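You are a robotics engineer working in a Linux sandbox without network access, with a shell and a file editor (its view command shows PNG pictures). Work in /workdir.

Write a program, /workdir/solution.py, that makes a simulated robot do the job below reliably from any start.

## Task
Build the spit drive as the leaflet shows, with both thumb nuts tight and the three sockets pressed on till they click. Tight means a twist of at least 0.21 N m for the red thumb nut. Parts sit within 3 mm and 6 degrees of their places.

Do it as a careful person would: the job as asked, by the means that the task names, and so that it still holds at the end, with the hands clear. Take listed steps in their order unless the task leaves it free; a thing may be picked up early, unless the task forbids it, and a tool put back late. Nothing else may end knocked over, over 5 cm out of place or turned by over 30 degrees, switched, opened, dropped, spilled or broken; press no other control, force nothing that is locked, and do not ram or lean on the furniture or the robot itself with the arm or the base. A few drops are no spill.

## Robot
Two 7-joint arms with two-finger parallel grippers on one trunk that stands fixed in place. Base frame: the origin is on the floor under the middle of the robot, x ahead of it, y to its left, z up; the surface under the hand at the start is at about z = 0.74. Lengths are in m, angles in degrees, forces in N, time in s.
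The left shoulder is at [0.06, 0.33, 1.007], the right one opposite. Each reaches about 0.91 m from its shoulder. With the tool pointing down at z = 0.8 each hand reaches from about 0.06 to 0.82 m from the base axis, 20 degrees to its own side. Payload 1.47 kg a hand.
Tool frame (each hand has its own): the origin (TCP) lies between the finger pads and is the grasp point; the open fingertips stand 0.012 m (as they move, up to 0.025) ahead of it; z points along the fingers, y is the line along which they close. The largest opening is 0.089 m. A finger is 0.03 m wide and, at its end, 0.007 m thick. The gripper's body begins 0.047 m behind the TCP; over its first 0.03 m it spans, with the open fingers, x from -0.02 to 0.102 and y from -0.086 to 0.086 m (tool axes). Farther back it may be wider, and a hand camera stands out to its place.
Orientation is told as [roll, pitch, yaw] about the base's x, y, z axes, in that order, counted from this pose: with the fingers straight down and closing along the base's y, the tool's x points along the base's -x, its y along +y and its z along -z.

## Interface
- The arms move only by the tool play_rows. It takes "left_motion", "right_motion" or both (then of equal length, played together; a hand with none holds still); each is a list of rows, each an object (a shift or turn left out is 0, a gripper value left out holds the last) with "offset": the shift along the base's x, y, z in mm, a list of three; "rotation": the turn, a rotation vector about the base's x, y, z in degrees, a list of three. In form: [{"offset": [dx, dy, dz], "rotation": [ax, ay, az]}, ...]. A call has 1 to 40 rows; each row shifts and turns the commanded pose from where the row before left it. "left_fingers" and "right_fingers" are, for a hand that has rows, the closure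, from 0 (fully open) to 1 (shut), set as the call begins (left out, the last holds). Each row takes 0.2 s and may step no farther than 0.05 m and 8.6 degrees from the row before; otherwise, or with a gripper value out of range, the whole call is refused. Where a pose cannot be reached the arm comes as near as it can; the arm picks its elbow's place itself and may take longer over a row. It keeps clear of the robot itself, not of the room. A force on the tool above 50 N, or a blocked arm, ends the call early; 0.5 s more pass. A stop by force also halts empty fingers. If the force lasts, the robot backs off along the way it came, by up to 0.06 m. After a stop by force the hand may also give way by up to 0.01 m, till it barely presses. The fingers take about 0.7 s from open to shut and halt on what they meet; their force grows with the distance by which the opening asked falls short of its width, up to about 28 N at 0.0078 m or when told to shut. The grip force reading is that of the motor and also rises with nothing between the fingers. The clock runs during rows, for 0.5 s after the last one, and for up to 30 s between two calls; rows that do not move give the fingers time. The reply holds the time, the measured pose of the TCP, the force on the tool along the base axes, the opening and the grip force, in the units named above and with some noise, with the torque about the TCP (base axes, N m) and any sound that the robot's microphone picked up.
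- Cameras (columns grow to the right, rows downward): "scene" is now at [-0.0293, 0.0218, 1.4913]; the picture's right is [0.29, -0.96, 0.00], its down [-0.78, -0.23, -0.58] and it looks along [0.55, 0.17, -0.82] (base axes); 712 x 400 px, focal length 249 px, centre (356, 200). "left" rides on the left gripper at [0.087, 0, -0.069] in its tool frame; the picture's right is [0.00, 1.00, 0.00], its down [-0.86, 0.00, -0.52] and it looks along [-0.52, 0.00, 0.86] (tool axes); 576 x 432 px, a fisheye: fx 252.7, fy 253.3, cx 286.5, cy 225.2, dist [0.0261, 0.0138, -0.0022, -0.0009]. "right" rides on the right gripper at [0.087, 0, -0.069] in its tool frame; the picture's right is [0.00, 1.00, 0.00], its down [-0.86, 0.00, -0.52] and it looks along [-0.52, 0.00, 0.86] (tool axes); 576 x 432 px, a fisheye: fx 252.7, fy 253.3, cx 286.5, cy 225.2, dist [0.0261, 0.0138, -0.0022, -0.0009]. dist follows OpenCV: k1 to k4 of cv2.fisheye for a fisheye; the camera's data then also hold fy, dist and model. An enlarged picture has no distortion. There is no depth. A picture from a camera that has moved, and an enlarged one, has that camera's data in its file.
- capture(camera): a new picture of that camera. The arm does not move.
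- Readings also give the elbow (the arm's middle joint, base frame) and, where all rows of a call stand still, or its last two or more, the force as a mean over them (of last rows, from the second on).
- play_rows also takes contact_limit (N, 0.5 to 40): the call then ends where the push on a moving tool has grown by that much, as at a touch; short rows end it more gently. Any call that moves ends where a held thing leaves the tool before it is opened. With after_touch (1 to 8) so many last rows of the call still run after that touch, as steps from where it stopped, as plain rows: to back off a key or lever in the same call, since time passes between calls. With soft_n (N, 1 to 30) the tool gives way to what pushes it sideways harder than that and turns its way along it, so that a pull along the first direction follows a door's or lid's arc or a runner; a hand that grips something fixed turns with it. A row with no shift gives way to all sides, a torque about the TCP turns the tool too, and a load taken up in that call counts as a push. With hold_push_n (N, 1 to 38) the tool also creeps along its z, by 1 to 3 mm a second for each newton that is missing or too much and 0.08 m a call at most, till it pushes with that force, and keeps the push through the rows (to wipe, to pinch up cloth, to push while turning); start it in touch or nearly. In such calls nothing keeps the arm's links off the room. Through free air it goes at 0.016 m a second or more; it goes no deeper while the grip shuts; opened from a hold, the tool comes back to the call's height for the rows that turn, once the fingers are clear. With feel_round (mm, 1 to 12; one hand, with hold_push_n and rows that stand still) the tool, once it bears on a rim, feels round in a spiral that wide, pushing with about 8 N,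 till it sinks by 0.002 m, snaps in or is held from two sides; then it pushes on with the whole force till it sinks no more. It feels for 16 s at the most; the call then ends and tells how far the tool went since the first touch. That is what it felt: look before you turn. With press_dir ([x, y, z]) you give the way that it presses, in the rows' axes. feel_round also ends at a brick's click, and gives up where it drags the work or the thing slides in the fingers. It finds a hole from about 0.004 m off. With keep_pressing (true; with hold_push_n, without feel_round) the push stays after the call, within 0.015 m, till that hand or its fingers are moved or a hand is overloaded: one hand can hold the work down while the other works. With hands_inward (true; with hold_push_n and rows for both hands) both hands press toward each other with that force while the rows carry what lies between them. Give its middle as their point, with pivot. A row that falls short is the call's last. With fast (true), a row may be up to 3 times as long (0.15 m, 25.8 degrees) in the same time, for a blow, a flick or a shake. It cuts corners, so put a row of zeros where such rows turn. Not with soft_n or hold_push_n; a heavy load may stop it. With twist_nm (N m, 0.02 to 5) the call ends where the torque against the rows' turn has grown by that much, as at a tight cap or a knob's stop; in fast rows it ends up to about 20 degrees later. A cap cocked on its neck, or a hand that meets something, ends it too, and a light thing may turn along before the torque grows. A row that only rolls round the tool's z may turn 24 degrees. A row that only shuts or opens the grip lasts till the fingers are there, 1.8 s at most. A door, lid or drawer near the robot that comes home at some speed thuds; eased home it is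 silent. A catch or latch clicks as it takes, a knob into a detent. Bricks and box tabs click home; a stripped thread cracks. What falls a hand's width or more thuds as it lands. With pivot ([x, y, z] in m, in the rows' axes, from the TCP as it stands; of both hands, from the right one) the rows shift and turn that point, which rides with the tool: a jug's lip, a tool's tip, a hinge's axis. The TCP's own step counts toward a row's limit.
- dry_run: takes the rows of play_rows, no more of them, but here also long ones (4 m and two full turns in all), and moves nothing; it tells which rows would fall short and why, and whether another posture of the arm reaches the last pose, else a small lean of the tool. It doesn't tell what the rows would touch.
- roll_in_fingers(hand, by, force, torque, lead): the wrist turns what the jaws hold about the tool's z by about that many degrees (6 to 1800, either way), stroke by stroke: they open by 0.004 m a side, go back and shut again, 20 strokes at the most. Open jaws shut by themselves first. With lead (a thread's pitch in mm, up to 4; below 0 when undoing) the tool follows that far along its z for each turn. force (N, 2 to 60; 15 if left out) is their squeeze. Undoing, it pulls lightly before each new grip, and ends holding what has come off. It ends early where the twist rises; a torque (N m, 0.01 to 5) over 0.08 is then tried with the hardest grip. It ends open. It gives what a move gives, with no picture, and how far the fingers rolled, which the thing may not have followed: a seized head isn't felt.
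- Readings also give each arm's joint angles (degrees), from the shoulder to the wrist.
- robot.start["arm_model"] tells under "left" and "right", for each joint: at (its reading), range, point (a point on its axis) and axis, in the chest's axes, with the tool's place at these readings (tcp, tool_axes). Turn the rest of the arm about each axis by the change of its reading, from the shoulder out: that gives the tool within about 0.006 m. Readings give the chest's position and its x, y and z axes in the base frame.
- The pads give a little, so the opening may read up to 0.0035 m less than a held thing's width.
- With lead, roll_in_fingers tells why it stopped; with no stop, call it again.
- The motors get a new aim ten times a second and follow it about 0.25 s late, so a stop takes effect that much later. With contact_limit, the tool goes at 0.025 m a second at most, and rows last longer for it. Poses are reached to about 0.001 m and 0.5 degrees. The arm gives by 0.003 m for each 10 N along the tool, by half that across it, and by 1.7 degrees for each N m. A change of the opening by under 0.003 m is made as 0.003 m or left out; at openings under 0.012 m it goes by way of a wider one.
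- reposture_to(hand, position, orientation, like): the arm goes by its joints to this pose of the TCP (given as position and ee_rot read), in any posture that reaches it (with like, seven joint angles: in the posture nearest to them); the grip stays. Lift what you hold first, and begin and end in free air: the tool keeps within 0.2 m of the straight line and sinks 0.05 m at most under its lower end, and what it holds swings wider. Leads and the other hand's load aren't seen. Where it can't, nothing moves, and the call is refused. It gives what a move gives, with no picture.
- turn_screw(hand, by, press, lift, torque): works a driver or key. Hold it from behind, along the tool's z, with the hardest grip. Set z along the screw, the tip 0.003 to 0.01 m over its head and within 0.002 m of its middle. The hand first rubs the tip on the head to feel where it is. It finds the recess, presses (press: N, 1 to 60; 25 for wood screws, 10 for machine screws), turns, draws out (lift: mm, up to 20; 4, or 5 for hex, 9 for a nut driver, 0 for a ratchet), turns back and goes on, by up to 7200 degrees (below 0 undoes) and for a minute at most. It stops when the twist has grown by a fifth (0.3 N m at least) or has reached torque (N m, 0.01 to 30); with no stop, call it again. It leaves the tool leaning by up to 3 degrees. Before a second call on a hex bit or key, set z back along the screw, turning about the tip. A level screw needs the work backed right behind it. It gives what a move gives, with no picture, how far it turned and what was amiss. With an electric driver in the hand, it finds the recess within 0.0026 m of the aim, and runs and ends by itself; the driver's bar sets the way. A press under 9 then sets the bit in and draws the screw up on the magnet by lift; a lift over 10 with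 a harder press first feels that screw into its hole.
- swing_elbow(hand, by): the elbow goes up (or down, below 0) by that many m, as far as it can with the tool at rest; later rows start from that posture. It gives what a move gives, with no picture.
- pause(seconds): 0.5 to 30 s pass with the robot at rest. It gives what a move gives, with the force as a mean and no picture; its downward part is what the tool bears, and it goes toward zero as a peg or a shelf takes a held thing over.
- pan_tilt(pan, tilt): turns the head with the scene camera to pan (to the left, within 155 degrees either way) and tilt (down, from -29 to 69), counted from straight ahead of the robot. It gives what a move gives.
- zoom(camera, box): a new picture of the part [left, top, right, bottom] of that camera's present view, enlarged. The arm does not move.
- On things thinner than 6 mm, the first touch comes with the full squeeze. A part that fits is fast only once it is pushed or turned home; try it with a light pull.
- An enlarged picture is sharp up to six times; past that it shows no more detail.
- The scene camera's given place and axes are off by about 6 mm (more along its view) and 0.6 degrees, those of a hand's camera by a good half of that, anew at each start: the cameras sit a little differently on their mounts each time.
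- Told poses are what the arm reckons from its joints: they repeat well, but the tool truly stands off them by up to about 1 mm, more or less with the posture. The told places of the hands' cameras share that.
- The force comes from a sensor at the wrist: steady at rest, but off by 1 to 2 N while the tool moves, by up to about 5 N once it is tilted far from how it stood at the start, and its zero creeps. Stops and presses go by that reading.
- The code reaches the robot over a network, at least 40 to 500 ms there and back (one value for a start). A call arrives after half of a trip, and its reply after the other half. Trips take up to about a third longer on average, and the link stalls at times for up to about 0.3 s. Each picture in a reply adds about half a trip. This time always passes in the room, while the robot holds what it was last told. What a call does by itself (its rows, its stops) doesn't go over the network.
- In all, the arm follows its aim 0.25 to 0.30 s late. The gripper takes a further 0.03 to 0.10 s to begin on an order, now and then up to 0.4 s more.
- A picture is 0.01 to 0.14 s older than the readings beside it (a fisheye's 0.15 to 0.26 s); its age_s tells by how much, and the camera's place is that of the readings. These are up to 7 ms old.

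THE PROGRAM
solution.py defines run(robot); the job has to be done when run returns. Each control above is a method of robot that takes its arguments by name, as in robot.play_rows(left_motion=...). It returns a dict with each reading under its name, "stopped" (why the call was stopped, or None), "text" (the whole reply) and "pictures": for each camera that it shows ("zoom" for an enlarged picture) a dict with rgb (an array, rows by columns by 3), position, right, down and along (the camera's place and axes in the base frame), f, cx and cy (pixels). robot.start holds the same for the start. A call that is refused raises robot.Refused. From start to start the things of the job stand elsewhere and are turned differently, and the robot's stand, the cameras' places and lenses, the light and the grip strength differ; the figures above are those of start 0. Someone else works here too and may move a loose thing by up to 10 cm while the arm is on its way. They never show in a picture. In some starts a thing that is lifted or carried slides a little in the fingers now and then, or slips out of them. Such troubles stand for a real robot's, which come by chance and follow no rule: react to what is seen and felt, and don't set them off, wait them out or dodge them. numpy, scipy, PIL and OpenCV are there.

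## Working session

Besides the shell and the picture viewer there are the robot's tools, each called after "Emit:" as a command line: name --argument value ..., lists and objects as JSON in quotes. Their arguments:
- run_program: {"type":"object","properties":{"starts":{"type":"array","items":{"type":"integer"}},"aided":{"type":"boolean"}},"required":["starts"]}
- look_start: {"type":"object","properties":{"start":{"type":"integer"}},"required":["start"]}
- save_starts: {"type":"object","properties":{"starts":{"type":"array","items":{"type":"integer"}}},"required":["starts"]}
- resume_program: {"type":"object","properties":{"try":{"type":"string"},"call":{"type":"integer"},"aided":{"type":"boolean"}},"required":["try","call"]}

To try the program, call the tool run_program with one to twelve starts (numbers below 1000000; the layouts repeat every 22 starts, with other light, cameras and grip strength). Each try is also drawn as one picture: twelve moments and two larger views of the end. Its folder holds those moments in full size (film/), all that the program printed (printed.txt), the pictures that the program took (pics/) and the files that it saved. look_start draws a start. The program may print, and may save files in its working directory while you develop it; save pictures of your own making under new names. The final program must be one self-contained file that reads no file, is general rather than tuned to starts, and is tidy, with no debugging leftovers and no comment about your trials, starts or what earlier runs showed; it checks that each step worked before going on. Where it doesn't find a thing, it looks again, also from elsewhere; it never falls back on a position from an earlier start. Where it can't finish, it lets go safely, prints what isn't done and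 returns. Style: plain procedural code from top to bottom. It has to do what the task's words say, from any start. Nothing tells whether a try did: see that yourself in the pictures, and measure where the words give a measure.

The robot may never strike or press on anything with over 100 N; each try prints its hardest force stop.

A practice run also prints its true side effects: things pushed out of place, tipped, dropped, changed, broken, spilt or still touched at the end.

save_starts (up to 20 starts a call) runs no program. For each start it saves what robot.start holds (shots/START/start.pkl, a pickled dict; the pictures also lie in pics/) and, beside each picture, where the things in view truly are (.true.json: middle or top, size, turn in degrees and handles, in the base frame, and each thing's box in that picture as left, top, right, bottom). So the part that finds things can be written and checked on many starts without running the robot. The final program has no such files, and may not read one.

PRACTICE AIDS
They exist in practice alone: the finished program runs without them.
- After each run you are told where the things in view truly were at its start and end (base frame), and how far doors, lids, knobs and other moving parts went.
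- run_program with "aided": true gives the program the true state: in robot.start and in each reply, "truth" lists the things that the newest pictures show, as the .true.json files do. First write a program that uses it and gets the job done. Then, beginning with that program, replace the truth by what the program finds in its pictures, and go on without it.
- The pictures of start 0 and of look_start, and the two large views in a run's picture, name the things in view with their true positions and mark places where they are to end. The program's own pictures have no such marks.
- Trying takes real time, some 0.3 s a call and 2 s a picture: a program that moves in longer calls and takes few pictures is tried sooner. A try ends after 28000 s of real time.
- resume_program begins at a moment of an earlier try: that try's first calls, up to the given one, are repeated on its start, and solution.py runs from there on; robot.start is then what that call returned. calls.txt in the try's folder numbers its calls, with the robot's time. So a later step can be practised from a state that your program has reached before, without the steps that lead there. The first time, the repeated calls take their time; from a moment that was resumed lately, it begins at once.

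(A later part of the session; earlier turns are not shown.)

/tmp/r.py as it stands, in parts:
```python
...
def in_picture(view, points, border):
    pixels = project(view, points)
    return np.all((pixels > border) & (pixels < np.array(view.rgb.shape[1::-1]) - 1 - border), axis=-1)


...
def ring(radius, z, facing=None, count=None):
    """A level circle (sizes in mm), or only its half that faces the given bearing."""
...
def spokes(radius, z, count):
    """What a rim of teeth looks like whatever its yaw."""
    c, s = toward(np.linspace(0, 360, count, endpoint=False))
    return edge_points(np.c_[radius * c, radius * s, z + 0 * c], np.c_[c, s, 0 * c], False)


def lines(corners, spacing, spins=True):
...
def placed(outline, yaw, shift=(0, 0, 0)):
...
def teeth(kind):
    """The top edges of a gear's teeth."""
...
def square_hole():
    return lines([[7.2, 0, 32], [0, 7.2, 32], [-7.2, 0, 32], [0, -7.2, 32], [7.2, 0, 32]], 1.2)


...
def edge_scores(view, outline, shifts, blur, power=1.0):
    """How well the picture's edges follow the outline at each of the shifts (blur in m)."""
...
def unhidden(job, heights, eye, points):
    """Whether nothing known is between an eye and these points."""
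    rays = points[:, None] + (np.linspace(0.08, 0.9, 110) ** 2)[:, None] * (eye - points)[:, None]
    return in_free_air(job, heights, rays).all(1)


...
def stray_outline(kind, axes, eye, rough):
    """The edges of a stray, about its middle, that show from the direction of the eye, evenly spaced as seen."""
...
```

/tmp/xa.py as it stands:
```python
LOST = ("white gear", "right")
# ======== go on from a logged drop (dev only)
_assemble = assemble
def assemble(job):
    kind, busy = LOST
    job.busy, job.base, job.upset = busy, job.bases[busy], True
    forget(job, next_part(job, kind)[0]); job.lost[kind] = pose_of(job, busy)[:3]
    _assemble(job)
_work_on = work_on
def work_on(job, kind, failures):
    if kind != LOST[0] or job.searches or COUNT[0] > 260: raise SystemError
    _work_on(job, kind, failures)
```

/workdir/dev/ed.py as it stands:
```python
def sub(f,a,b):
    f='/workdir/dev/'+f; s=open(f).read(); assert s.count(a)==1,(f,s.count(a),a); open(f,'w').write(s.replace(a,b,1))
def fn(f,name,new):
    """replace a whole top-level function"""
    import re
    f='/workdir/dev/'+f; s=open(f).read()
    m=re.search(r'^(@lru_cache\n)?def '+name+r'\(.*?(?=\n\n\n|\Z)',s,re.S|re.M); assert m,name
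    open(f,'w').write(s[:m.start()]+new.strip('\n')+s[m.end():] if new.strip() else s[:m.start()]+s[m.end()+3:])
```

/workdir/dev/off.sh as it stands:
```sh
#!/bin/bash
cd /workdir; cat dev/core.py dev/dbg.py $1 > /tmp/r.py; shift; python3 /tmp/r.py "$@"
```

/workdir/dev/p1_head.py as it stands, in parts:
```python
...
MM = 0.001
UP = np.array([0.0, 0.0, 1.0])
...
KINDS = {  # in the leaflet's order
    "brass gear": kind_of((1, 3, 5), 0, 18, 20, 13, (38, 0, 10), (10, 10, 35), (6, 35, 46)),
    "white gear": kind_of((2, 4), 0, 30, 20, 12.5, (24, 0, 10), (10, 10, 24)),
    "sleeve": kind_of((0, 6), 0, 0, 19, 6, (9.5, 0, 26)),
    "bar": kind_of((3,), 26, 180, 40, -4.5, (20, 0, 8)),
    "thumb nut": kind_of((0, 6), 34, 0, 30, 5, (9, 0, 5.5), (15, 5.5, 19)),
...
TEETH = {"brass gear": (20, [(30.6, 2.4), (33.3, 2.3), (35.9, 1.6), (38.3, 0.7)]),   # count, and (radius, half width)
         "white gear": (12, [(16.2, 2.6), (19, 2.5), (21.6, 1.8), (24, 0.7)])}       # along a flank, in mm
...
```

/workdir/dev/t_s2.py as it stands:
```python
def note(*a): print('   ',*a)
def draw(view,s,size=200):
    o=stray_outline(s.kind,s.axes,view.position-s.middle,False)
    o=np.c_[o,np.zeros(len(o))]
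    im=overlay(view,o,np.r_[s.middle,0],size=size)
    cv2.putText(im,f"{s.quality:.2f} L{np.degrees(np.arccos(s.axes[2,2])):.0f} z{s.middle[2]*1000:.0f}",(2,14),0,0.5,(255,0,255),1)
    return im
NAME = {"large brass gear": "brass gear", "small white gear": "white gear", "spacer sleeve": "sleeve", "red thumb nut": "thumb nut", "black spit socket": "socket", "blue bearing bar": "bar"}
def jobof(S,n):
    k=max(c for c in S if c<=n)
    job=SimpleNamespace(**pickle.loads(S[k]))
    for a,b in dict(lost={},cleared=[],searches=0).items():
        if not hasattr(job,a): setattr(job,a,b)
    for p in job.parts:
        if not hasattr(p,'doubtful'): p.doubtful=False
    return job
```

```bash
cd /workdir/dev; ls; cat p6b_stray.py | head -220
```

```text
bak8
build.sh
core.py
core_v1.py
core_v2.py
core_v7a.py
dbg.py
debug.py
e1.py
e2.py
e3.py
e4.py
e5.py
e6.py
e7.py
e8.py
e9.py
ed.py
final.sh
final_v1.py
final_v2.py
frac.txt
grid.py
lg.py
lg.sh
lg2.sh
lib0.py
lint.py
ls.sh
off.sh
old_p5.py
old_p7.py
p1_head.py
p2_move.py
p3_cam.py
p4_wire.py
p5_room.py
p6_find.py
p6b_stray.py
p7_work.py
parts_tmp.py
res.sh
show.py
t_cal.py
t_cmp.py
t_eval.py
t_ex.py
t_flip.py
t_gear.py
t_post.py
t_s2.py
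t_stray.py
t_v.py
t_var.py
t_w.py
tidy1.py
tidy2.py
tidy3.py
tidy4.py
tidy5.py
vis0.py
x1.npy
x_again.py
x_bar.py
x_cal.py
x_drop.py
x_elbow.py
x_flip.py
x_lost.py
x_nut.py
x_probe.py
x_prof.py
x_resume.py
x_slip.py
x_stuck.py
x_survey.py
x_under.py
# ---------------------------------------------------------------- parts that have fallen
# A stray is a part in any attitude: its middle is that of its widest tier, and its axes turn it about that.

@lru_cache
def solid(kind):
    """Points all over the faces of a part's tiers, about its middle."""
    rings = [ring(radius, z, count=int(radius + 3)) for outer, *ends in KINDS[kind].tiers / MM
             for z in ends for radius in np.arange(outer, 0, -8)]
    return np.vstack(rings)[:, :3] - KINDS[kind].waist * UP


@lru_cache
def rims(kind, from_above, rough):
    """A part's edges that are there from whatever side it is seen."""
    spec = KINDS[kind]
    pieces = [ring(radius - 0.15, z) for radius, *ends in spec.tiers[kind in TEETH:] / MM for z in ends]
    if kind in TEETH:
        face = 10 * from_above
        blurred = ring(35, face) if kind == "brass gear" else spokes(20.5, face, 36)
        pieces.append(blurred if rough else placed(teeth(kind), 0, (face - 10) * MM * UP))
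    if kind == "socket":
        pieces += [ring(6.3, 32) if rough else square_hole(), ring(6.3, 0)] + [ring(13.35, 11)] * (not rough)
    else:
        pieces += [ring(4.6, 0), ring(4.6, spec.height / MM)]
    return np.vstack(pieces)


def stray_outline(kind, axes, eye, rough):
    """The edges of a stray, about its middle, that show from the direction of the eye, evenly spaced as seen."""
    spec, eye = KINDS[kind], eye @ axes / np.linalg.norm(eye)
    sides = [flanks(*tier, bearing(eye)) for tier in spec.tiers[kind in TEETH:] / MM]
    outline = np.vstack([rims(kind, eye[2] > 0, rough)] + sides)
    rays = outline[:, None, :3] + np.geomspace(MM, 0.06, 16)[:, None] * eye
    off_axis, heights = np.hypot(rays[..., 0], rays[..., 1]), rays[..., 2]
    inside = [(off_axis < 0.96 * radius) & (heights > bottom) & (heights < top) for radius, bottom, top in spec.tiers]
    outline = outline[~np.any(inside, axis=(0, 2))]
    seen = outline[:, :3] @ (turn_z(bearing(eye)) @ turn_y(np.degrees(np.arccos(eye[2]))))[:, :2]
    outline = outline[np.unique((seen / (0.004 if rough else 0.0025)).round() @ [1, 1000], return_index=True)[1]]
    return np.c_[(outline[:, :3] - spec.waist * UP) @ axes.T, outline[:, 3:6] @ axes.T]


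def new_hunt(job, kind, views):
    """A search in some pictures; the part rests on top of what is known, or at the base also under its deck."""
    heights = height_map(job, job.parts)
    ground = -widened(-heights, 4 * MM)
    at_base = widened(heights, KINDS[kind].radius) > DECK - MM
    return SimpleNamespace(job=job, kind=kind, views=views, heights=heights,
                           grounds=[(ground, ground > 0), (np.where(ground < DECK - MM, ground, TABLE), at_base)])


def stray_scores(hunt, middles, axes, blur, power, shown=None):
    """How well the pictures show a stray at each of the places; a gear that is seen edge on tells nothing.

    Rough scores are told which picture shows which place; fine ones leave out the edges that are hidden.
    """
    scores, weights = np.zeros(len(middles)), np.full(len(middles), 0.3)
    for index, view in enumerate(hunt.views):
        eye = view.position - middles.mean(0)
        if hunt.kind in TEETH and abs(eye @ axes[:, 2]) < 0.3 * np.linalg.norm(eye):
            continue
        outline = stray_outline(hunt.kind, axes, eye, shown is not None)
        if shown is None:
            points = outline[:, :3] + middles.mean(0)
            seen = in_picture(view, points, 2) & unhidden(hunt.job, hunt.heights, view.position, points + 2 * MM * UP)
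            outline, weight = outline[seen], seen.mean()
        else:
            weight = shown[index]
        if np.any(weight):
            scores, weights = scores + weight * edge_scores(view, outline, middles, blur, power), weights + weight
    return scores / weights


def stray_places(hunt, places):
    """Those of the places that have edges and the right colour and are no known part; and which picture shows which."""
    job, radius = hunt.job, KINDS[hunt.kind].radius
    across, back, _ = ((places - np.r_[job.leaflet[:2], 0]) @ turn_z(job.leaflet[2])).T
    places = places[(abs(across) > LEAFLET_HALF) | (back > -0.01)]
    shown, likely = np.zeros((2, len(hunt.views), len(places)), bool)
    for index, view in enumerate(hunt.views):
        shown[index] = in_picture(view, places, 8)
        rays = (places - view.position) / np.linalg.norm(places - view.position, axis=1)[:, None]
        for part in (part for part in job.parts if part.kind != "bar"):
            for size, bottom, top in KINDS[part.kind].tiers[part.kind in TEETH and part.kind != hunt.kind:]:
                off_ray = np.cross(rays, part.foot + (bottom + top) / 2 * UP - view.position)
                shown[index] &= np.linalg.norm(off_ray, axis=1) > size + 4 * MM
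        if shown[index].any():
            pixels = project(view, places[:, None] + ring(0.8 * radius / MM, 0)[:, :3]).astype(np.float32)
            edges = np.linalg.norm(cv2.remap(edge_field(view, 1, 1.0), pixels, None, cv2.INTER_NEAREST), axis=2)
            likely[index] = shown[index] & (edges.mean(1) > 0.25) & has_colour(view, hunt.kind, places, 0.5)
    places, shown, likely = places[likely.any(0)], shown[:, likely.any(0)], likely[:, likely.any(0)]
    shown &= [unhidden(job, hunt.heights, view.position, places) for view in hunt.views]
    kept = (likely & shown).sum(0) > 0.45 * shown.sum(0)
    return places[kept], shown[:, kept]


def guess_strays(hunt, centre, reach):
    """For each attitude and ground, where near a point a resting part best fits the pictures."""
    kind, guesses = hunt.kind, []
    step = 0.005 if kind == "brass gear" else 0.0025
    spots = centre[:2] + grid_of(*[np.arange(-reach, reach, step)] * 2)
    for ground, where in hunt.grounds:
        places = np.c_[spots, height_at(ground, spots) + 0.012]
        places = places[height_at(where, spots) & in_free_air(hunt.job, hunt.heights, places)]
        places, shown = stray_places(hunt, places)
        uneven = np.ptp(height_at(ground, places[:, None, :2] + solid(kind)[:, :2]), axis=1) > 3 * MM
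        for lean in np.arange(0, 91 if kind == "sleeve" else 181, 22.5):
            tried = uneven | (lean in (0, 90, 180) or lean == 135 and kind in TEETH)
            for azimuth in np.linspace(0, 360, 1 + int(19 * toward(lean)[1]), endpoint=False) if tried.any() else []:
                axes = turn_z(azimuth) @ turn_y(lean)
                points, middles = solid(kind) @ axes.T, places[tried]
                middles[:, 2] = (height_at(ground, middles[:, None] + points) - points[:, 2]).max(1)
                scores = stray_scores(hunt, middles, axes, 0.7 * step - 0.5 * MM, 1.0, shown[:, tried])
                best = scores.argmax()
                guesses.append(SimpleNamespace(middle=middles[best], axes=axes, ground=ground, quality=scores[best]))
    return sorted(guesses, key=lambda guess: -guess.quality)


def fit_stray(hunt, guess):
    """Improve a guess in all the ways that a part can move; one picture doesn't tell its height."""
    middle, axes, spec = guess.middle, guess.axes, KINDS[hunt.kind]
    ways = grid_of((0, -1, 1), (0, -1, 1), (0, -1, 1) if len(hunt.views) > 1 else [0])
    spins = np.linspace(0, spec.period, 6 if spec.period else 1, endpoint=False)
    for step in MM * np.array([2, 2, 1.5, 1.5, 1, 1, 0.5]):
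        lean = 1.5 * step / (spec.radius + 0.006)
        leans = Rotation.from_rotvec(lean * grid_of((0, -1, 1), (0, -1, 1), [0])).as_matrix()
        for turns in ([turn_z(spin) for spin in spins], leans):
            middles = middle + step * ways
            scores = np.array([stray_scores(hunt, middles, axes @ turn, 0.5 * step, 0.8) for turn in turns])
            i, j = np.unravel_index(scores.argmax(), scores.shape)
            middle, axes = middles[j], axes @ turns[i]
        spins = np.unique(np.array([0, -1, 1]) * spec.period * step / 0.012)
    if hunt.kind == "sleeve" and axes[2, 2] < 0:
        axes = axes @ turn_y(180)
    body = middle + solid(hunt.kind) @ axes.T
    sunk = np.clip((height_at(guess.ground, body) - body[:, 2]).max() - 3 * MM, 0, 4 * MM)
    quality = stray_scores(hunt, middle[None], axes, 0.25 * MM, 1.0)[0] - 0.025 * sunk / MM
    return SimpleNamespace(kind=hunt.kind, middle=middle, axes=axes, quality=quality)


def spot_strays(hunt, centre, reach):
    """The places round a centre where the pictures may show a stray, the likeliest first."""
    tiles = centre[:2] + grid_of(*(np.arange(-half, half + MM, 0.05) for half in reach))
    guesses = [guess for tile in tiles for guess in guess_strays(hunt, tile, 0.025)[:1]
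               if untried(hunt.job, guess.middle)]
    guesses = sorted(guesses, key=lambda guess: -guess.quality)[:8]
    for guess in guesses:
        guess.quality += fit_stray(hunt, guess).quality
    note("hunch", hunt.kind, *[f"{g.quality:.2f}{(g.middle * 1000).round()}" for g in sorted(guesses, key=lambda guess: -guess.quality)[:4]])
    least = 0.25 if hunt.kind == "brass gear" else 0.5 if len(hunt.views) > 1 else 0.7
    return [guess.middle for guess in sorted(guesses, key=lambda guess: -guess.quality) if guess.quality > least]


def views_round(job, point, away, radius, count):
    """Pictures of a place from several of the sides that have it in sight."""
    hand, heights, views = nearer_hand(job, point), height_map(job, job.parts), []
    camera, camera_turn = job.mount[hand]
    for turn, tilt in SIDES:
        axes = tool_axes(outward(job, hand, point) + turn, tilt)
        place = point - axes @ (camera + camera_turn @ [0, -0.15 * away, away])
        pose = vantage(job, hand, place, max(place[2], HOVER), turn, tilt)
        if len(views) < count and unhidden(job, heights, pose[:3] + axes @ camera, point[None] + 0.004 * UP)[0]:
            with suppress(Trouble):
                travel(job, hand, pose, opening=FULL_OPEN, rest=2)
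                views.append(look(job, hand, point, radius))
    return views


def examine(job, kind, point):
    """Look closely at a place from three sides; returns the stray that is there, or None."""
    hunt = new_hunt(job, kind, views_round(job, point, 0.24, KINDS[kind].radius + 0.05, 3))
    strays = [fit_stray(hunt, guess) for guess in guess_strays(hunt, point, 0.03)[:10]] if len(hunt.views) > 1 else []
    stray = max(strays, key=lambda stray: stray.quality, default=None)
    note("stray", kind, len(hunt.views), *([stray.middle / MM, stray.axes[:, 2], stray.quality] if stray else [0.0]))
    if stray and stray.quality > (0.3 if kind == "brass gear" else 0.47):
        return stray
    job.cleared.append(point)
    return None


def find_stray(job, kind, views, centre, reach, tries):
    """Look closely at the likeliest places in these pictures till a stray is found."""
    for point in spot_strays(new_hunt(job, kind, views), centre, reach)[:tries] if views else []:
        stray = untried(job, point) and examine(job, kind, point)
        if stray:
            return stray
    return None


def search_round(job, kind, point):
    """Look for a part that was lost near a point."""
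    centre = np.r_[point[:2], height_at(widened(height_map(job, []), 0.01), point) + 0.012]
    centre[2] = min(centre[2], DECK + 0.05)
    return find_stray(job, kind, views_round(job, centre, 0.34, 0.17, 4), centre, (0.125, 0.125), 5)


def stray_grips(job, stray):
    """Ways to grip a stray, with their costs: best across its axis, with room to tilt it upright, or else any way."""
    spec, axis = KINDS[stray.kind], stray.axes[:, 2]
    by_hub = stray.kind in TEETH and axis[2] > 0.5
    radius, bottom, top = spec.tiers[1] if by_hub else max(spec.tiers, key=lambda tier: tier[0])
    foot, body = stray.middle - spec.waist * axis, stray.middle + solid(stray.kind) @ stray.axes.T
    contact, wide = foot + (bottom + top) / 2 * axis, widened(height_map(job, job.parts, stray.middle), 3 * MM)
    asides, depths = grid_of(MM * np.arange(-15, 16, 5), (0.012, 0.007, 0.004, 0.001)).T
    for head, play in grid_of(bearing(axis) + np.arange(0, 360, 15), (2 * PLAY, 0.8 * PLAY)):
        skew = min(abs(axis[:2] @ toward(head + 90)), 1)
        width = 2 * radius * np.sqrt(1 - skew ** 2) + (top - bottom) * skew
        opening = min(width + play, FULL_OPEN)
        points = gripper_points(opening) + (tip_depth(width) - tip_depth(opening)) * UP
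        for tilt in range(LEANS[0], 71, 10):
            axes = tool_axes(head, tilt)
            places = contact - np.c_[asides, 0 * asides, tip_depth(width) - depths] @ axes.T
            skins = places[:, None] + points @ axes.T
            free = in_free_air(job, wide, skins - 1.5 * MM * UP, 3 * MM).all(1)
            if by_hub:
                free &= ((skins - foot) @ axis).min(1) > bottom + 2 * MM
            lean = wrap(bearing([axis[2], axis[:2] @ toward(head)]), 180.1 if stray.kind == "sleeve" else 360)
            last = np.clip(tilt + lean, *LEANS) if skew < 0.27 else 0
            up = axes @ tool_axes(head, last)[2]
            for index in np.flatnonzero(free):
                lowest = min((body @ up).min(), (skins[index] @ up).min())
```

```bash
cd /workdir/dev; cat t_gear.py; cat t_cmp.py; cat /tmp/variant.py 2>/dev/null; grep -n "^SIDES" p1_head.py; grep -n "def lines\|def placed\|def teeth\|def spokes" -A12 p4_wire.py | head -80
```

```text
exec(open('/workdir/dev/t_s2.py').read())
def note(*a): pass
import re, os, multiprocessing as mp
cv2.setNumThreads(1)
if os.path.exists('/tmp/variant.py'): exec(open('/tmp/variant.py').read())
SRC={"062_start176":"061_start176","063_start171":"061_start171"}
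cases=[]
for d in sorted(glob.glob('/workdir/runs/0[3-6]*')):
    run=d.split('/')[-1]
    if not os.path.exists(d+'/views.pkl') or not os.path.exists(d+'/log.txt') or run<'039' or run[:3] in ('050','051','052','056','057','059','060'): continue
    L=[re.match(r'#(\d+) \S+ stray (\w+ gear) (\d) \[(.*?)\]',l) for l in open(d+'/log.txt')]
    L=[m for m in L if m and int(m[3])>1]
    if not L: continue
    try: V,S=loadrun(run)
    except Exception: continue
    neg=0
    for m in L:
        n,kind,k=int(m[1]),m[2],int(m[3]); pt=np.array(m[4].split(),float)*MM
        ns=[x for x in V if x<=n][-k:]
        T=[t for x in ns for t in V[x]['truth'] or [] if NAME.get(t['name'])==kind and distance(t['centre'],pt)<0.035 and abs(t['centre'][2]-(0.802 if kind[0]=='w' else 0.813))>0.002]
        if not T:
            neg+=1
            if neg>5: continue
        cases.append((run,n,kind,ns,pt,T[-1:] ))
def one(c):
    run,n,kind,ns,pt,T=c
    V,S=loadrun(run)
    if run in SRC: S=loadrun(SRC[run])[1]; job=jobof(S,115 if '176' in run else 105); forget(job,next_part(job,kind)[0])
    else:
        later=[c for c in S if c>=n]; job=jobof(S,min(later) if later else ns[0])
    job.held=None
    job.parts=[p for p in job.parts if p.kind!=kind or distance(p.foot,pt)>0.05 and (p.post is not None or any(distance(p.foot,t['centre'])<0.01 for t in V[ns[-1]]['truth'] or []))]
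    hunt=new_hunt(job,kind,[viewof(V[x]) for x in ns])
    st=sorted([fit_stray(hunt,g) for g in guess_strays(hunt,pt,0.03)[:10]],key=lambda s:-s.quality)
    if not st: return (run,n,kind,bool(T),0,0,T[0]['tilt'] if T else 0,99)
    s=st[0]; tilt=round(np.degrees(np.arccos(np.clip(s.axes[2,2],-1,1))))
    err=np.linalg.norm(s.middle+(KINDS[kind].height/2-KINDS[kind].waist)*s.axes[:,2]-T[0]['centre'])/MM if T else 0
    return (run,n,kind,bool(T),s.quality,tilt,T[0]['tilt'] if T else 0,err)
t0=time.time()
with mp.Pool(os.cpu_count()) as p: R=p.map(one,cases,1)
pickle.dump(R,open(sys.argv[1],'wb')); print(len(R),'cases',round(time.time()-t0),'s')
import pickle,sys
A=[pickle.load(open(f,'rb')) for f in sys.argv[1:]]
for rs in zip(*A):
    r=rs[0]
    if r[3]: print(r[0][:3],r[0][9:],r[1],r[2][0],'true',r[6],'|',' | '.join(f"q{x[4]:.2f} t{x[5]:3d} e{x[7]:4.1f}" for x in rs))
for a in A:
    for k in 'wb': print(k,'negatives',sorted([round(float(x[4]),2) for x in a if not x[3] and x[2][0]==k])[::-1][:8])
83:SIDES = ((0, 0), (130, -10), (-130, -10), (70, 0), (-70, 0), (160, -22), (-160, -22), (100, -22), (-100, -22),
20:def spokes(radius, z, count):
21-    """What a rim of teeth looks like whatever its yaw."""
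22-    c, s = toward(np.linspace(0, 360, count, endpoint=False))
23-    return edge_points(np.c_[radius * c, radius * s, z + 0 * c], np.c_[c, s, 0 * c], False)
24-
25-
26:def lines(corners, spacing, spins=True):
27-    pieces = []
28-    for a, b in zip(np.array(corners[:-1], float), np.array(corners[1:], float)):
29-        count = max(1, round(np.linalg.norm(b - a) / spacing))
30-        places = a + np.outer((np.arange(count) + 0.5) / count, b - a)
31-        pieces.append(edge_points(places, np.tile((b - a) / np.linalg.norm(b - a), (count, 1)), spins))
32-    return np.vstack(pieces)
33-
34-
35-def rectangle(x, y, z, spacing):
36-    return lines([[a * x / MM, b * y / MM, z] for a, b in ((-1, -1), (1, -1), (1, 1), (-1, 1), (-1, -1))], spacing)
37-
38-
--
45:def placed(outline, yaw, shift=(0, 0, 0)):
46-    result = outline.copy()
47-    spins = outline[:, 6] > 0
48-    for columns in (slice(0, 3), slice(3, 6)):
49-        result[spins, columns] = outline[spins, columns] @ turn_z(yaw).T
50-    result[:, :3] += shift
51-    return result
52-
53-
54-@lru_cache
55:def teeth(kind):
56-    """The top edges of a gear's teeth."""
57-    count, profile = TEETH[kind]
58-    root = profile[0][0]
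59-    tooth = [lines([[r, side * w, 10] for r, w in profile], 3) for side in (-1, 1)]
60-    tooth.append(placed(lines([[root, -1, 10], [root, 1, 10]], 3), 180 / count))
61-    return np.vstack([placed(np.vstack(tooth), 360 * k / count) for k in range(count)])
62-
63-
64-def square_hole():
65-    return lines([[7.2, 0, 32], [0, 7.2, 32], [-7.2, 0, 32], [0, -7.2, 32], [7.2, 0, 32]], 1.2)
66-
67-
```

```bash
cd /workdir/dev; grep -n "^TEETH" -A3 p1_head.py; sed -n 83,86p p1_head.py; cat > /tmp/variant.py <<'EOF'
@lru_cache
def rims(kind, from_above, rough):
    """A part's edges that are there from whatever side it is seen."""
    spec = KINDS[kind]
    pieces = [ring(radius - 0.15, z) for radius, *ends in spec.tiers[kind in TEETH:] / MM for z in ends]
    if kind in TEETH:
        face = 10 * from_above
        blurred = ring(35, face) if kind == "brass gear" else spokes(20.5, face, 36)
        pieces.append(blurred if rough else placed(teeth(kind), 0, (face - 10) * MM * UP))
        count, profile = TEETH[kind]
        R = profile[-1][0]
        if kind == "white gear":
            pieces += [placed(lines([[R,0,1],[R,0,9]],2.5),360*k/count) for k in range(count)]
    if kind == "socket":
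        pieces += [ring(6.3, 32) if rough else square_hole(), ring(6.3, 0)] + [ring(13.35, 11)] * (not rough)
    else:
        pieces += [ring(4.6, 0), ring(4.6, spec.height / MM)]
    return np.vstack(pieces)

def stray_scores(hunt, middles, axes, blur, power, shown=None):
    scores, weights = np.zeros(len(middles)), np.full(len(middles), 0.3)
    for index, view in enumerate(hunt.views):
        eye = view.position - middles.mean(0)
        if hunt.kind == "brass gear" and abs(eye @ axes[:, 2]) < 0.3 * np.linalg.norm(eye):
            continue
        outline = stray_outline(hunt.kind, axes, eye, shown is not None)
        if shown is None:
            points = outline[:, :3] + middles.mean(0)
            seen = in_picture(view, points, 2) & unhidden(hunt.job, hunt.heights, view.position, points + 2 * MM * UP)
            outline, weight = outline[seen], seen.mean()
        else:
            weight = shown[index]
        if np.any(weight):
            scores, weights = scores + weight * edge_scores(view, outline, middles, blur, power), weights + weight
    return scores / weights
EOF
cd /workdir; OMP_NUM_THREADS=1 timeout 550 dev/off.sh dev/t_gear.py /tmp/g_new.pkl; python3 dev/t_cmp.py /tmp/g_old.pkl /tmp/g_new.pkl
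```

```text
52:TEETH = {"brass gear": (20, [(30.6, 2.4), (33.3, 2.3), (35.9, 1.6), (38.3, 0.7)]),   # count, and (radius, half width)
53-         "white gear": (12, [(16.2, 2.6), (19, 2.5), (21.6, 1.8), (24, 0.7)])}       # along a flank, in mm
54-
55-FULL_OPEN = 0.0889
SIDES = ((0, 0), (130, -10), (-130, -10), (70, 0), (-70, 0), (160, -22), (-160, -22), (100, -22), (-100, -22),
         (35, -22), (-35, -22))           # turn and tilt, to look at one place from several sides
SEARCH_PLACES = [(ahead, side * aside, turn) for turn in (0, 70) for side in (1, -1)
                 for ahead, aside in ((0.1, 0.12), (0.1, 0.42), (-0.16, 0.42), (-0.16, 0.12))]
69 cases 173 s
045 28 103 b true 0 | q0.70 t  0 e 0.7 | q0.70 t  0 e 0.7
049 118 102 b true 0 | q0.72 t  0 e 0.8 | q0.72 t  0 e 0.8
049 118 218 w true 0 | q0.70 t  0 e 1.2 | q0.68 t  0 e 1.2
049 120 88 b true 0 | q0.71 t  0 e 0.5 | q0.71 t  0 e 0.5
049 125 129 b true 0 | q0.70 t  1 e 1.3 | q0.70 t  1 e 1.3
049 127 84 b true 0 | q0.72 t  0 e 1.9 | q0.72 t  0 e 1.9
058 160 108 b true 0 | q0.73 t  0 e 1.5 | q0.73 t  0 e 1.5
058 160 186 w true 0 | q0.71 t  2 e 0.9 | q0.68 t  2 e 0.9
058 161 149 w true 0 | q0.79 t  1 e 1.5 | q0.76 t  1 e 1.5
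058 162 150 w true 46 | q0.71 t 45 e 1.5 | q0.71 t 45 e 1.5
058 162 169 w true 0 | q0.70 t  0 e 0.9 | q0.68 t  0 e 0.9
058 163 149 w true 0 | q0.81 t  1 e 1.0 | q0.77 t  1 e 1.0
058 164 150 w true 0 | q0.78 t  0 e 0.8 | q0.76 t  0 e 0.8
058 165 162 w true 135 | q0.76 t136 e 1.5 | q0.74 t136 e 1.4
058 165 205 w true 135 | q0.79 t136 e 0.6 | q0.78 t136 e 0.6
058 165 226 w true 0 | q0.73 t  1 e 0.6 | q0.70 t  1 e 0.6
058 166 149 w true 0 | q0.76 t  0 e 0.9 | q0.73 t  0 e 0.9
058 167 151 w true 0 | q0.74 t  1 e 1.8 | q0.73 t  1 e 1.8
061 168 166 w true 0 | q0.79 t  2 e 0.6 | q0.76 t  2 e 0.6
061 169 147 w true 26 | q0.76 t 25 e 1.4 | q0.75 t 25 e 1.4
061 169 167 w true 0 | q0.77 t  0 e 0.9 | q0.74 t  0 e 0.9
061 170 148 w true 0 | q0.68 t  2 e 1.3 | q0.65 t  1 e 1.1
061 171 197 w true 0 | q0.20 t163 e 7.4 | q0.35 t 10 e 3.5
061 171 369 w true 0 | q0.36 t140 e 3.4 | q0.32 t 88 e35.1
061 171 753 w true 0 | q0.39 t149 e 3.8 | q0.32 t145 e 4.4
061 172 165 w true 40 | q0.64 t 40 e 2.2 | q0.63 t 39 e 1.8
061 172 205 w true 37 | q0.67 t 36 e 1.5 | q0.67 t 37 e 1.4
061 172 227 w true 0 | q0.56 t  1 e 0.7 | q0.53 t  1 e 0.7
061 173 88 b true 0 | q0.73 t  1 e 1.3 | q0.73 t  1 e 1.3
061 173 187 w true 135 | q0.63 t134 e 1.4 | q0.65 t136 e 0.9
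061 173 205 w true 0 | q0.72 t  0 e 0.7 | q0.69 t  0 e 0.7
061 173 263 w true 0 | q0.66 t  1 e 0.9 | q0.63 t  1 e 0.9
061 174 122 b true 0 | q0.69 t  0 e 1.0 | q0.69 t  0 e 1.0
061 174 175 w true 0 | q0.67 t  1 e 0.7 | q0.63 t  1 e 1.1
061 174 224 w true 0 | q0.70 t  1 e 1.6 | q0.67 t  1 e 1.6
061 175 164 w true 135 | q0.58 t136 e 2.0 | q0.63 t136 e 2.0
061 175 222 w true 90 | q0.59 t 89 e 1.1 | q0.65 t 89 e 1.3
061 175 243 w true 0 | q0.80 t  1 e 0.9 | q0.78 t  1 e 0.9
061 176 610 w true 0 | q0.74 t  2 e 0.1 | q0.71 t  2 e 0.1
061 176 714 w true 135 | q0.23 t 95 e30.2 | q0.56 t136 e 1.6
061 176 1070 w true 135 | q0.23 t113 e45.6 | q0.51 t136 e 2.0
061 177 149 w true 0 | q0.73 t  2 e 1.6 | q0.71 t  2 e 1.6
062 176 44 w true 135 | q0.38 t132 e 4.2 | q0.66 t134 e 1.8
063 171 42 w true 0 | q0.25 t153 e 8.4 | q0.23 t157 e 7.3
063 171 58 w true 0 | q0.39 t140 e 4.4 | q0.32 t145 e 3.1
063 171 77 w true 0 | q0.29 t  7 e 3.3 | q0.31 t 99 e10.2
063 171 127 w true 0 | q0.23 t100 e67.8 | q0.46 t  3 e 1.7
063 171 197 w true 0 | q0.67 t  1 e 1.4 | q0.66 t  1 e 1.4
w negatives [0.77, 0.29, 0.26, 0.25, 0.25, 0.24, 0.23, 0.22]
b negatives []
w negatives [0.71, 0.33, 0.26, 0.26, 0.25, 0.24, 0.24, 0.23]
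b negatives []
```

```bash
cd /workdir/dev; python3 - <<'EOF'
from ed import sub
sub('p6b_stray.py','''    if kind == "socket":
        pieces += [ring(6.3, 32) if rough''','''    if kind == "white gear":
        pieces += [placed(lines([[24, 0, 1], [24, 0, 9]], 2.5), yaw) for yaw in range(0, 360, 30)]
    if kind == "socket":
        pieces += [ring(6.3, 32) if rough''')
sub('p6b_stray.py','if hunt.kind in TEETH and abs(eye @ axes[:, 2])','if hunt.kind == "brass gear" and abs(eye @ axes[:, 2])')
sub('p6b_stray.py','at each of the places; a gear that is seen edge on tells nothing.','at each of the places; a brass gear seen edge on tells nothing.')
sub('p6b_stray.py','else 0.47)','else 0.44)')
EOF
cat x_lost.py; cat res.sh; (echo 'LOST = ("white gear", "right")'; cat x_lost.py) > /tmp/xa.py; ./res.sh 061_start176 110 /tmp/xa.py
```

```text
# ======== go on from a logged drop (dev only)
_assemble = assemble
def assemble(job):
    kind, busy = LOST
    job.busy, job.base, job.upset = busy, job.bases[busy], True
    forget(job, next_part(job, kind)[0]); job.lost[kind] = pose_of(job, busy)[:3]
    _assemble(job)
_work_on = work_on
def work_on(job, kind, failures):
    if kind != LOST[0] or job.searches or COUNT[0] > 260: raise SystemError
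    _work_on(job, kind, failures)
#!/bin/bash
# res.sh RUNFOLDER CALL : build a solution that goes on from the state saved at that call
cd /workdir/dev; sed "s/^RESUME = .*/RESUME = (\"$1\", $2)/" x_resume.py > /tmp/x_res.py; ./build.sh debug.py /tmp/x_res.py $3
```

Emit:
resume_program --try "061_start176" --call 121 --aided true

```text
start 176: the program ran to its end; ended at 1317 s after 223 calls; force stops 0; side effects: none; picture: runs/064_start176/film.png
truly, at the start (base frame, m): large brass gear middle [0.676, 0.308, 0.763], turned 22.0 degrees; large brass gear middle [0.586, 0.49, 0.763], turned -28.0 degrees; large brass gear middle [0.463, 0.516, 0.763], turned 135.0 degrees; small white gear middle [0.761, -0.156, 0.752], turned 71.0 degrees; spacer sleeve middle [0.453, 0.608, 0.753], turned 97.0 degrees; small white gear middle [0.493, -0.242, 0.752], turned -52.0 degrees; spacer sleeve middle [0.339, 0.32, 0.753], turned -162.0 degrees; blue bearing bar middle [0.434, 0.24, 0.758], turned -93.0 degrees; red thumb nut middle [0.395, -0.215, 0.749], turned 168.0 degrees; red thumb nut middle [0.51, -0.046, 0.749], turned -60.0 degrees; black spit socket middle [0.348, -0.157, 0.756], turned -149.0 degrees; black spit socket middle [0.437, -0.097, 0.756], turned 139.0 degrees; black spit socket middle [0.711, -0.289, 0.756], turned 67.0 degrees; bar rest middle [0.434, 0.24, 0.747], turned -93.0 degrees
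truly, at the end (base frame, m): large brass gear middle [0.575, 0.047, 0.813], turned 17.0 degrees; large brass gear middle [0.575, 0.16, 0.813], turned -55.0 degrees; large brass gear middle [0.575, 0.273, 0.813], turned 108.0 degrees; small white gear middle [0.514, 0.151, 0.755], turned 124.0 degrees; spacer sleeve middle [0.453, 0.608, 0.753], turned 97.0 degrees; small white gear middle [0.562, -0.248, 0.752], turned -52.0 degrees; spacer sleeve middle [0.339, 0.32, 0.753], turned -162.0 degrees; blue bearing bar middle [0.434, 0.24, 0.758], turned -93.0 degrees; red thumb nut middle [0.395, -0.215, 0.749], turned 168.0 degrees; red thumb nut middle [0.51, -0.046, 0.749], turned -60.0 degrees; black spit socket middle [0.348, -0.157, 0.756], turned -149.0 degrees; black spit socket middle [0.437, -0.097, 0.756], turned 139.0 degrees; black spit socket middle [0.711, -0.289, 0.756], turned 67.0 degrees
the fingers did not get the white gear; trying again
```

```bash
cd /workdir; cut -c1-200 runs/064_start176/log.txt | head -60; cut -c1-200 runs/064_start176/printed.txt | tail
```

```text
#1 258s    . paus r 0 {'seconds': 0.5} [449.4 199.2 815.4  50.2  18.2] F [-0.5, -0.1, -0.1] w 0.02 J [ 18  45  43  97 -51  38  35] 
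#2 260s    . play r 5 {} [449.7 199.3 910.7  50.2  18.1] F [-0.4, -0.2, -0.4] w 0.02 J [ 13  38  52  94 -42  48  29] 
#3 265s    . play r 20 {} [ 248.9 -560.8 1050.4  -20.1   -0.1] F [0.3, 0.0, 0.1] w 0.02 J [-39 -36  -8 135  -5  81 -25] 
#4 267s    . repo r 0 {'hand': 'right'} [ 249.6 -560.4 1050.4  -20.    -0.1] F [0.1, 0.0, 0.0] w 0.02 J [-48 -36  -2 135  -1  81 -29] 
#5 271s    . play l 16 {'left_fingers': 0.0} [ 534.1  111.8 1180.2   -0.1   39.7] F [0.0, 0.0, -0.1] w 0.09 J [-42 -35  55 114  23  49   9] 
#7 271s fixture leaflet [757.625 116.125 739.25   86.149] [761.75  119.5   735.125  86.263] 0.96
#8 275s    . play l 7 {'left_fingers': 0.0} [ 379.8  159.6 1120.    -0.2   22.3] F [0.2, -0.1, -0.1] w 0.09 J [-23 -52  36 130  26  73   4] 
#10 275s fixture bar [435.325 240.947 754.     87.476] [434.95  240.947 753.625  87.311] 0.93
#11 280s    . play l 5 {'left_fingers': 0.0} [ 380.8  240.9 1119.7    0.2   21.8] F [-0.1, 0.0, -0.2] w 0.09 J [-24 -53  26 135  23  73  -6] 
#13 280s fixture rest [551.45  112.447 751.75   82.589] [551.075 112.072 749.5    82.589] 0.29
#13 280s knocked [761.75  119.5    86.263] [434.95  240.947  87.311]
#14 284s    . play l 7 {'left_fingers': 0.0} [ 492.1  185.  1013.4  -18.4    0. ] F [0.1, 0.4, -0.2] w 0.09 J [-30  -6  46 114   5  70  -4] 
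#16 288s    . play l 12 {} [ 248.5  559.8 1049.7   20.    -0.1] F [0.3, 0.0, 0.0] w 0.09 J [-52 -36   1 135   0  81 -31] 
#17 289s    . repo l 0 {'hand': 'left'} [ 250.1  559.6 1050.3   19.9   -0.1] F [0.4, 0.2, -0.2] w 0.09 J [-50 -36   0 135   0  81 -30] 
#18 293s    . play l 15 {'left_fingers': 0.0} [ 417.7  280.2 1000.5  122.    -9.7] F [0.3, 0.1, 0.1] w 0.09 J [-59 -45  48 136  42  79  93] 
#20 298s    . play l 13 {} [ 249.1  560.5 1050.2   19.8   -0.2] F [0.2, 0.4, -0.2] w 0.09 J [-50 -35   0 135   0  81 -31] 
#21 299s    . repo l 0 {'hand': 'left'} [ 249.4  560.2 1050.3   20.    -0.2] F [0.3, 0.5, 0.0] w 0.09 J [-49 -36  -1 135   0  81 -30] 
#22 305s    . play l 25 {'left_fingers': 0.0} [ 376.   152.2 1001.2 -159.    -9.9] F [0.2, 0.3, 0.0] w 0.09 J [  17  -28   15  139   -1   62 -128] 
#24 313s    . play l 30 {'left_fingers': 0.0} [ 477.3  233.9 1012.7   57.     0. ] F [0.2, 0.1, -0.1] w 0.09 J [-18 -11  29 119   5  70  65] 
#25 313s hunch white gear 0.52[547. 124. 761.] 0.50[519. 164. 761.] 0.45[417. 337. 783.] 0.42[577. 332. 814.]
#25 313s stray white gear 0 0.00
#26 336s    . play l 10 {'left_fingers': 0.0} [ 674.8  280.9 1030.9   -2.1   22.1] F [-0.2, -0.1, 0.0] w 0.09 J [-26  13  34 100 -12  47  10] 
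#27 336s   parts so(712,-289,0.88) sl(349,334,0.70) wh(493,-243,0.77) th(510,-47,0.91) th(395,-216,0.90) so(438,-96,0.83) so(348,-157,0.84) sl(454,608,0.66) ba(435,241,1.00)
#27 336s hunch white gear 0.91[452. -67. 776.] 0.73[545. 163. 826.] 0.71[635. 353. 809.] 0.70[607. 173. 823.]
#28 360s    . play l 13 {} [ 249.5  560.  1050.    19.8   -0.1] F [0.4, 0.0, 0.3] w 0.09 J [-47 -36  -3 135  -2  81 -29] 
#29 361s    . repo l 0 {'hand': 'left'} [ 250.2  560.  1049.9   19.8   -0.2] F [0.3, -0.1, -0.1] w 0.09 J [-47 -35  -3 135  -2  81 -29] 
#30 365s    . play r 16 {'right_fingers': 0.0} [459.1 -63.  929.3  33.6   0.1] F [0.1, -0.3, 0.0] w 0.09 J [-21   7  57 118  -7  58   6] 
#32 370s    . play r 19 {'right_fingers': 0.0} [421.1 -58.1 926.7 167.4 -10. ] F [0.1, -0.1, 0.0] w 0.09 J [ -23  -10   62  131    1   48 -130] 
#34 379s    . play r 36 {'right_fingers': 0.0} [448.3 -99.2 925.8 -99.4  -9.9] F [-0.1, -0.1, 0.1] w 0.09 J [-26  -7  53 130  18  50 114] 
#35 379s stray white gear 3 [454.847 -92.445 794.853] [-0.904  0.422  0.07 ] 0.11
#36 389s    . play r 13 {} [ 249.6 -559.1 1050.6  -19.9   -0.1] F [-0.2, -0.3, 0.0] w 0.09 J [-26 -38 -18 134 -11  82 -19] 
#37 390s    . repo r 0 {'hand': 'right'} [ 249.7 -560.  1050.3  -19.9    0.1] F [0.3, -0.2, 0.1] w 0.09 J [-48 -36  -2 135  -1  81 -29] 
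#38 394s    . play l 13 {'left_fingers': 0.0} [ 674.3  579.7 1030.2   11.2   21.9] F [-0.3, 0.0, -0.3] w 0.09 J [-32  21  10  87   1  51 -12] 
#39 394s   parts so(712,-289,0.88) sl(349,334,0.70) wh(493,-243,0.77) th(510,-47,0.91) th(395,-216,0.90) so(438,-96,0.83) so(348,-157,0.84) sl(454,609,0.73) ba(435,241,1.00)
#39 394s hunch white gear 0.77[472. 423. 782.] 0.71[630. 371. 764.] 0.66[817. 341. 837.] 0.66[530. 266. 816.]
#40 408s    . play l 9 {'left_fingers': 0.0} [477.8 424.7 935.8  12.6   0.2] F [0.3, 0.3, -0.1] w 0.09 J [-26  -6  13 129   1  57  -1] 
#42 414s    . play l 19 {'left_fingers': 0.0} [447.5 441.  932.4 146.4 -10.1] F [0.0, 0.0, -0.2] w 0.09 J [-40 -16  20 140  17  50 115] 
#44 423s    . play l 36 {'left_fingers': 0.0} [ 457.3  393.2  931.8 -120.9   -9.9] F [0.3, 0.2, 0.1] w 0.09 J [ -17  -15   11  140   -7   49 -123] 
#45 423s stray white gear 3 [462.847 433.055 788.5  ] [-0.047 -0.997 -0.067] 0.18
#46 433s    . play l 20 {'left_fingers': 0.0} [ 414.1  581.2 1031.3   17.7   22.1] F [0.2, 0.2, -0.3] w 0.09 J [-43 -24   4 136  13  47 -29] 
#47 433s   parts so(712,-289,0.88) wh(493,-243,0.77) th(510,-47,0.91) th(395,-216,0.90) so(438,-96,0.83) so(348,-157,0.84) sl(453,609,0.82) ba(435,241,1.00) sl(272,278,0.60)
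#47 433s hunch white gear 0.73[550. 368. 766.] 0.72[470. 361. 772.] 0.68[420. 418. 772.] 0.67[462. 253. 772.]
#48 450s    . play l 9 {'left_fingers': 0.0} [555.7 368.9 919.3   4.3   0.1] F [0.2, 0.0, 0.0] w 0.09 J [-29   9  26 116  -5  57   3] 
#50 455s    . play l 19 {'left_fingers': 0.0} [526.6 391.2 916.1 137.2 -10.2] F [0.1, 0.2, 0.0] w 0.09 J [-25   0  15 128  11  47 119] 
#52 459s    . play l 10 {'left_fingers': 0.0} [551.2 373.6 919.   75.3   0.1] F [0.1, 0.3, 0.2] w 0.09 J [-28   8  24 116  -4  56  73] 
#53 459s stray white gear 3 [573.347 366.055 811.26 ] [ 0.023  0.93  -0.366] 0.31
#54 468s    . play l 13 {'left_fingers': 0.0} [ 415.   280.  1029.9   -4.1   21.9] F [0.2, 0.0, -0.2] w 0.09 J [ -4 -42  11 149   9  51  -3] 
#55 468s   parts so(712,-289,0.88) wh(493,-243,0.77) th(511,-46,0.89) th(395,-216,0.90) so(438,-96,0.83) so(348,-157,0.84) ba(435,241,1.00) sl(340,320,0.81) sl(171,51,0.62)
#55 468s hunch white gear 1.02[772. 158. 802.] 0.83[250. 193. 764.] 0.80[342. 303. 785.] 0.79[247. 196. 764.]
#56 496s    . play l 11 {'left_fingers': 0.0} [710.4 173.3 956.7 -13.5   0.1] F [0.5, 0.4, 0.3] w 0.09 J [  5  45  16  54 -12  82   5] 
#58 502s    . play l 23 {'left_fingers': 0.0} [747.7 188.9 952.9 118.4 -10. ] F [0.2, -0.1, 0.1] w 0.09 J [ 10  46  -1  54   9  74 125] 
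#60 512s    . play l 40 {'left_fingers': 0.0} [ 737.9  141.6  953.2 -145.2   -9.8] F [0.5, 0.2, 0.7] w 0.09 J [   3   51   33   50  -34   80 -116] 
#61 513s    . play l 2 {'left_fingers': 0.0} [ 737.8  141.5  952.8 -145.2  -10. ] F [0.2, 0.2, 0.1] w 0.09 J [   3   51   33   51  -34   79 -116] 
#62 513s stray white gear 3 [760.347 167.055 778.7  ] [ 0.997 -0.061 -0.051] 0.19
#63 525s    . play l 24 {'left_fingers': 0.0} [ 674.2   40.6 1030.3  -12.6   22. ] F [0.1, 0.0, -0.1] w 0.09 J [ 11  26  20  82 -18  54  23] 
#64 525s   parts so(712,-288,0.86) wh(494,-241,0.71) th(511,-46,0.89) th(396,-215,0.88) so(438,-96,0.50) so(348,-157,0.84) ba(435,241,1.00) sl(340,320,0.81) sl(398,-150,0.62)
#64 525s hunch white gear 0.83[ 722. -259.  783.] 0.75[632. 183. 810.] 0.72[452.  48. 783.] 0.68[602. 111. 814.]
#65 549s    . play l 17 {} [ 249.7  560.6 1050.5   19.7   -0.1] F [0.4, 0.2, 0.1] w 0.09 J [-22 -39 -21 134 -13  83 -17] 
#66 552s    . repo l 0 {'hand': 'left'} [ 249.3  560.2 1049.6   19.8   -0.1] F [0.4, 0.4, 0.4] w 0.09 J [-48 -36  -2 135  -1  81 -29] 
#67 556s    . play r 17 {'right_fingers': 0.0} [ 728.4 -260.   936.1    6.     0. ] F [0.0, 0.2, 0.3] w 0.09 J [ -8  48  27  56 -20  80   8] 
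the fingers did not get the white gear; trying again
```

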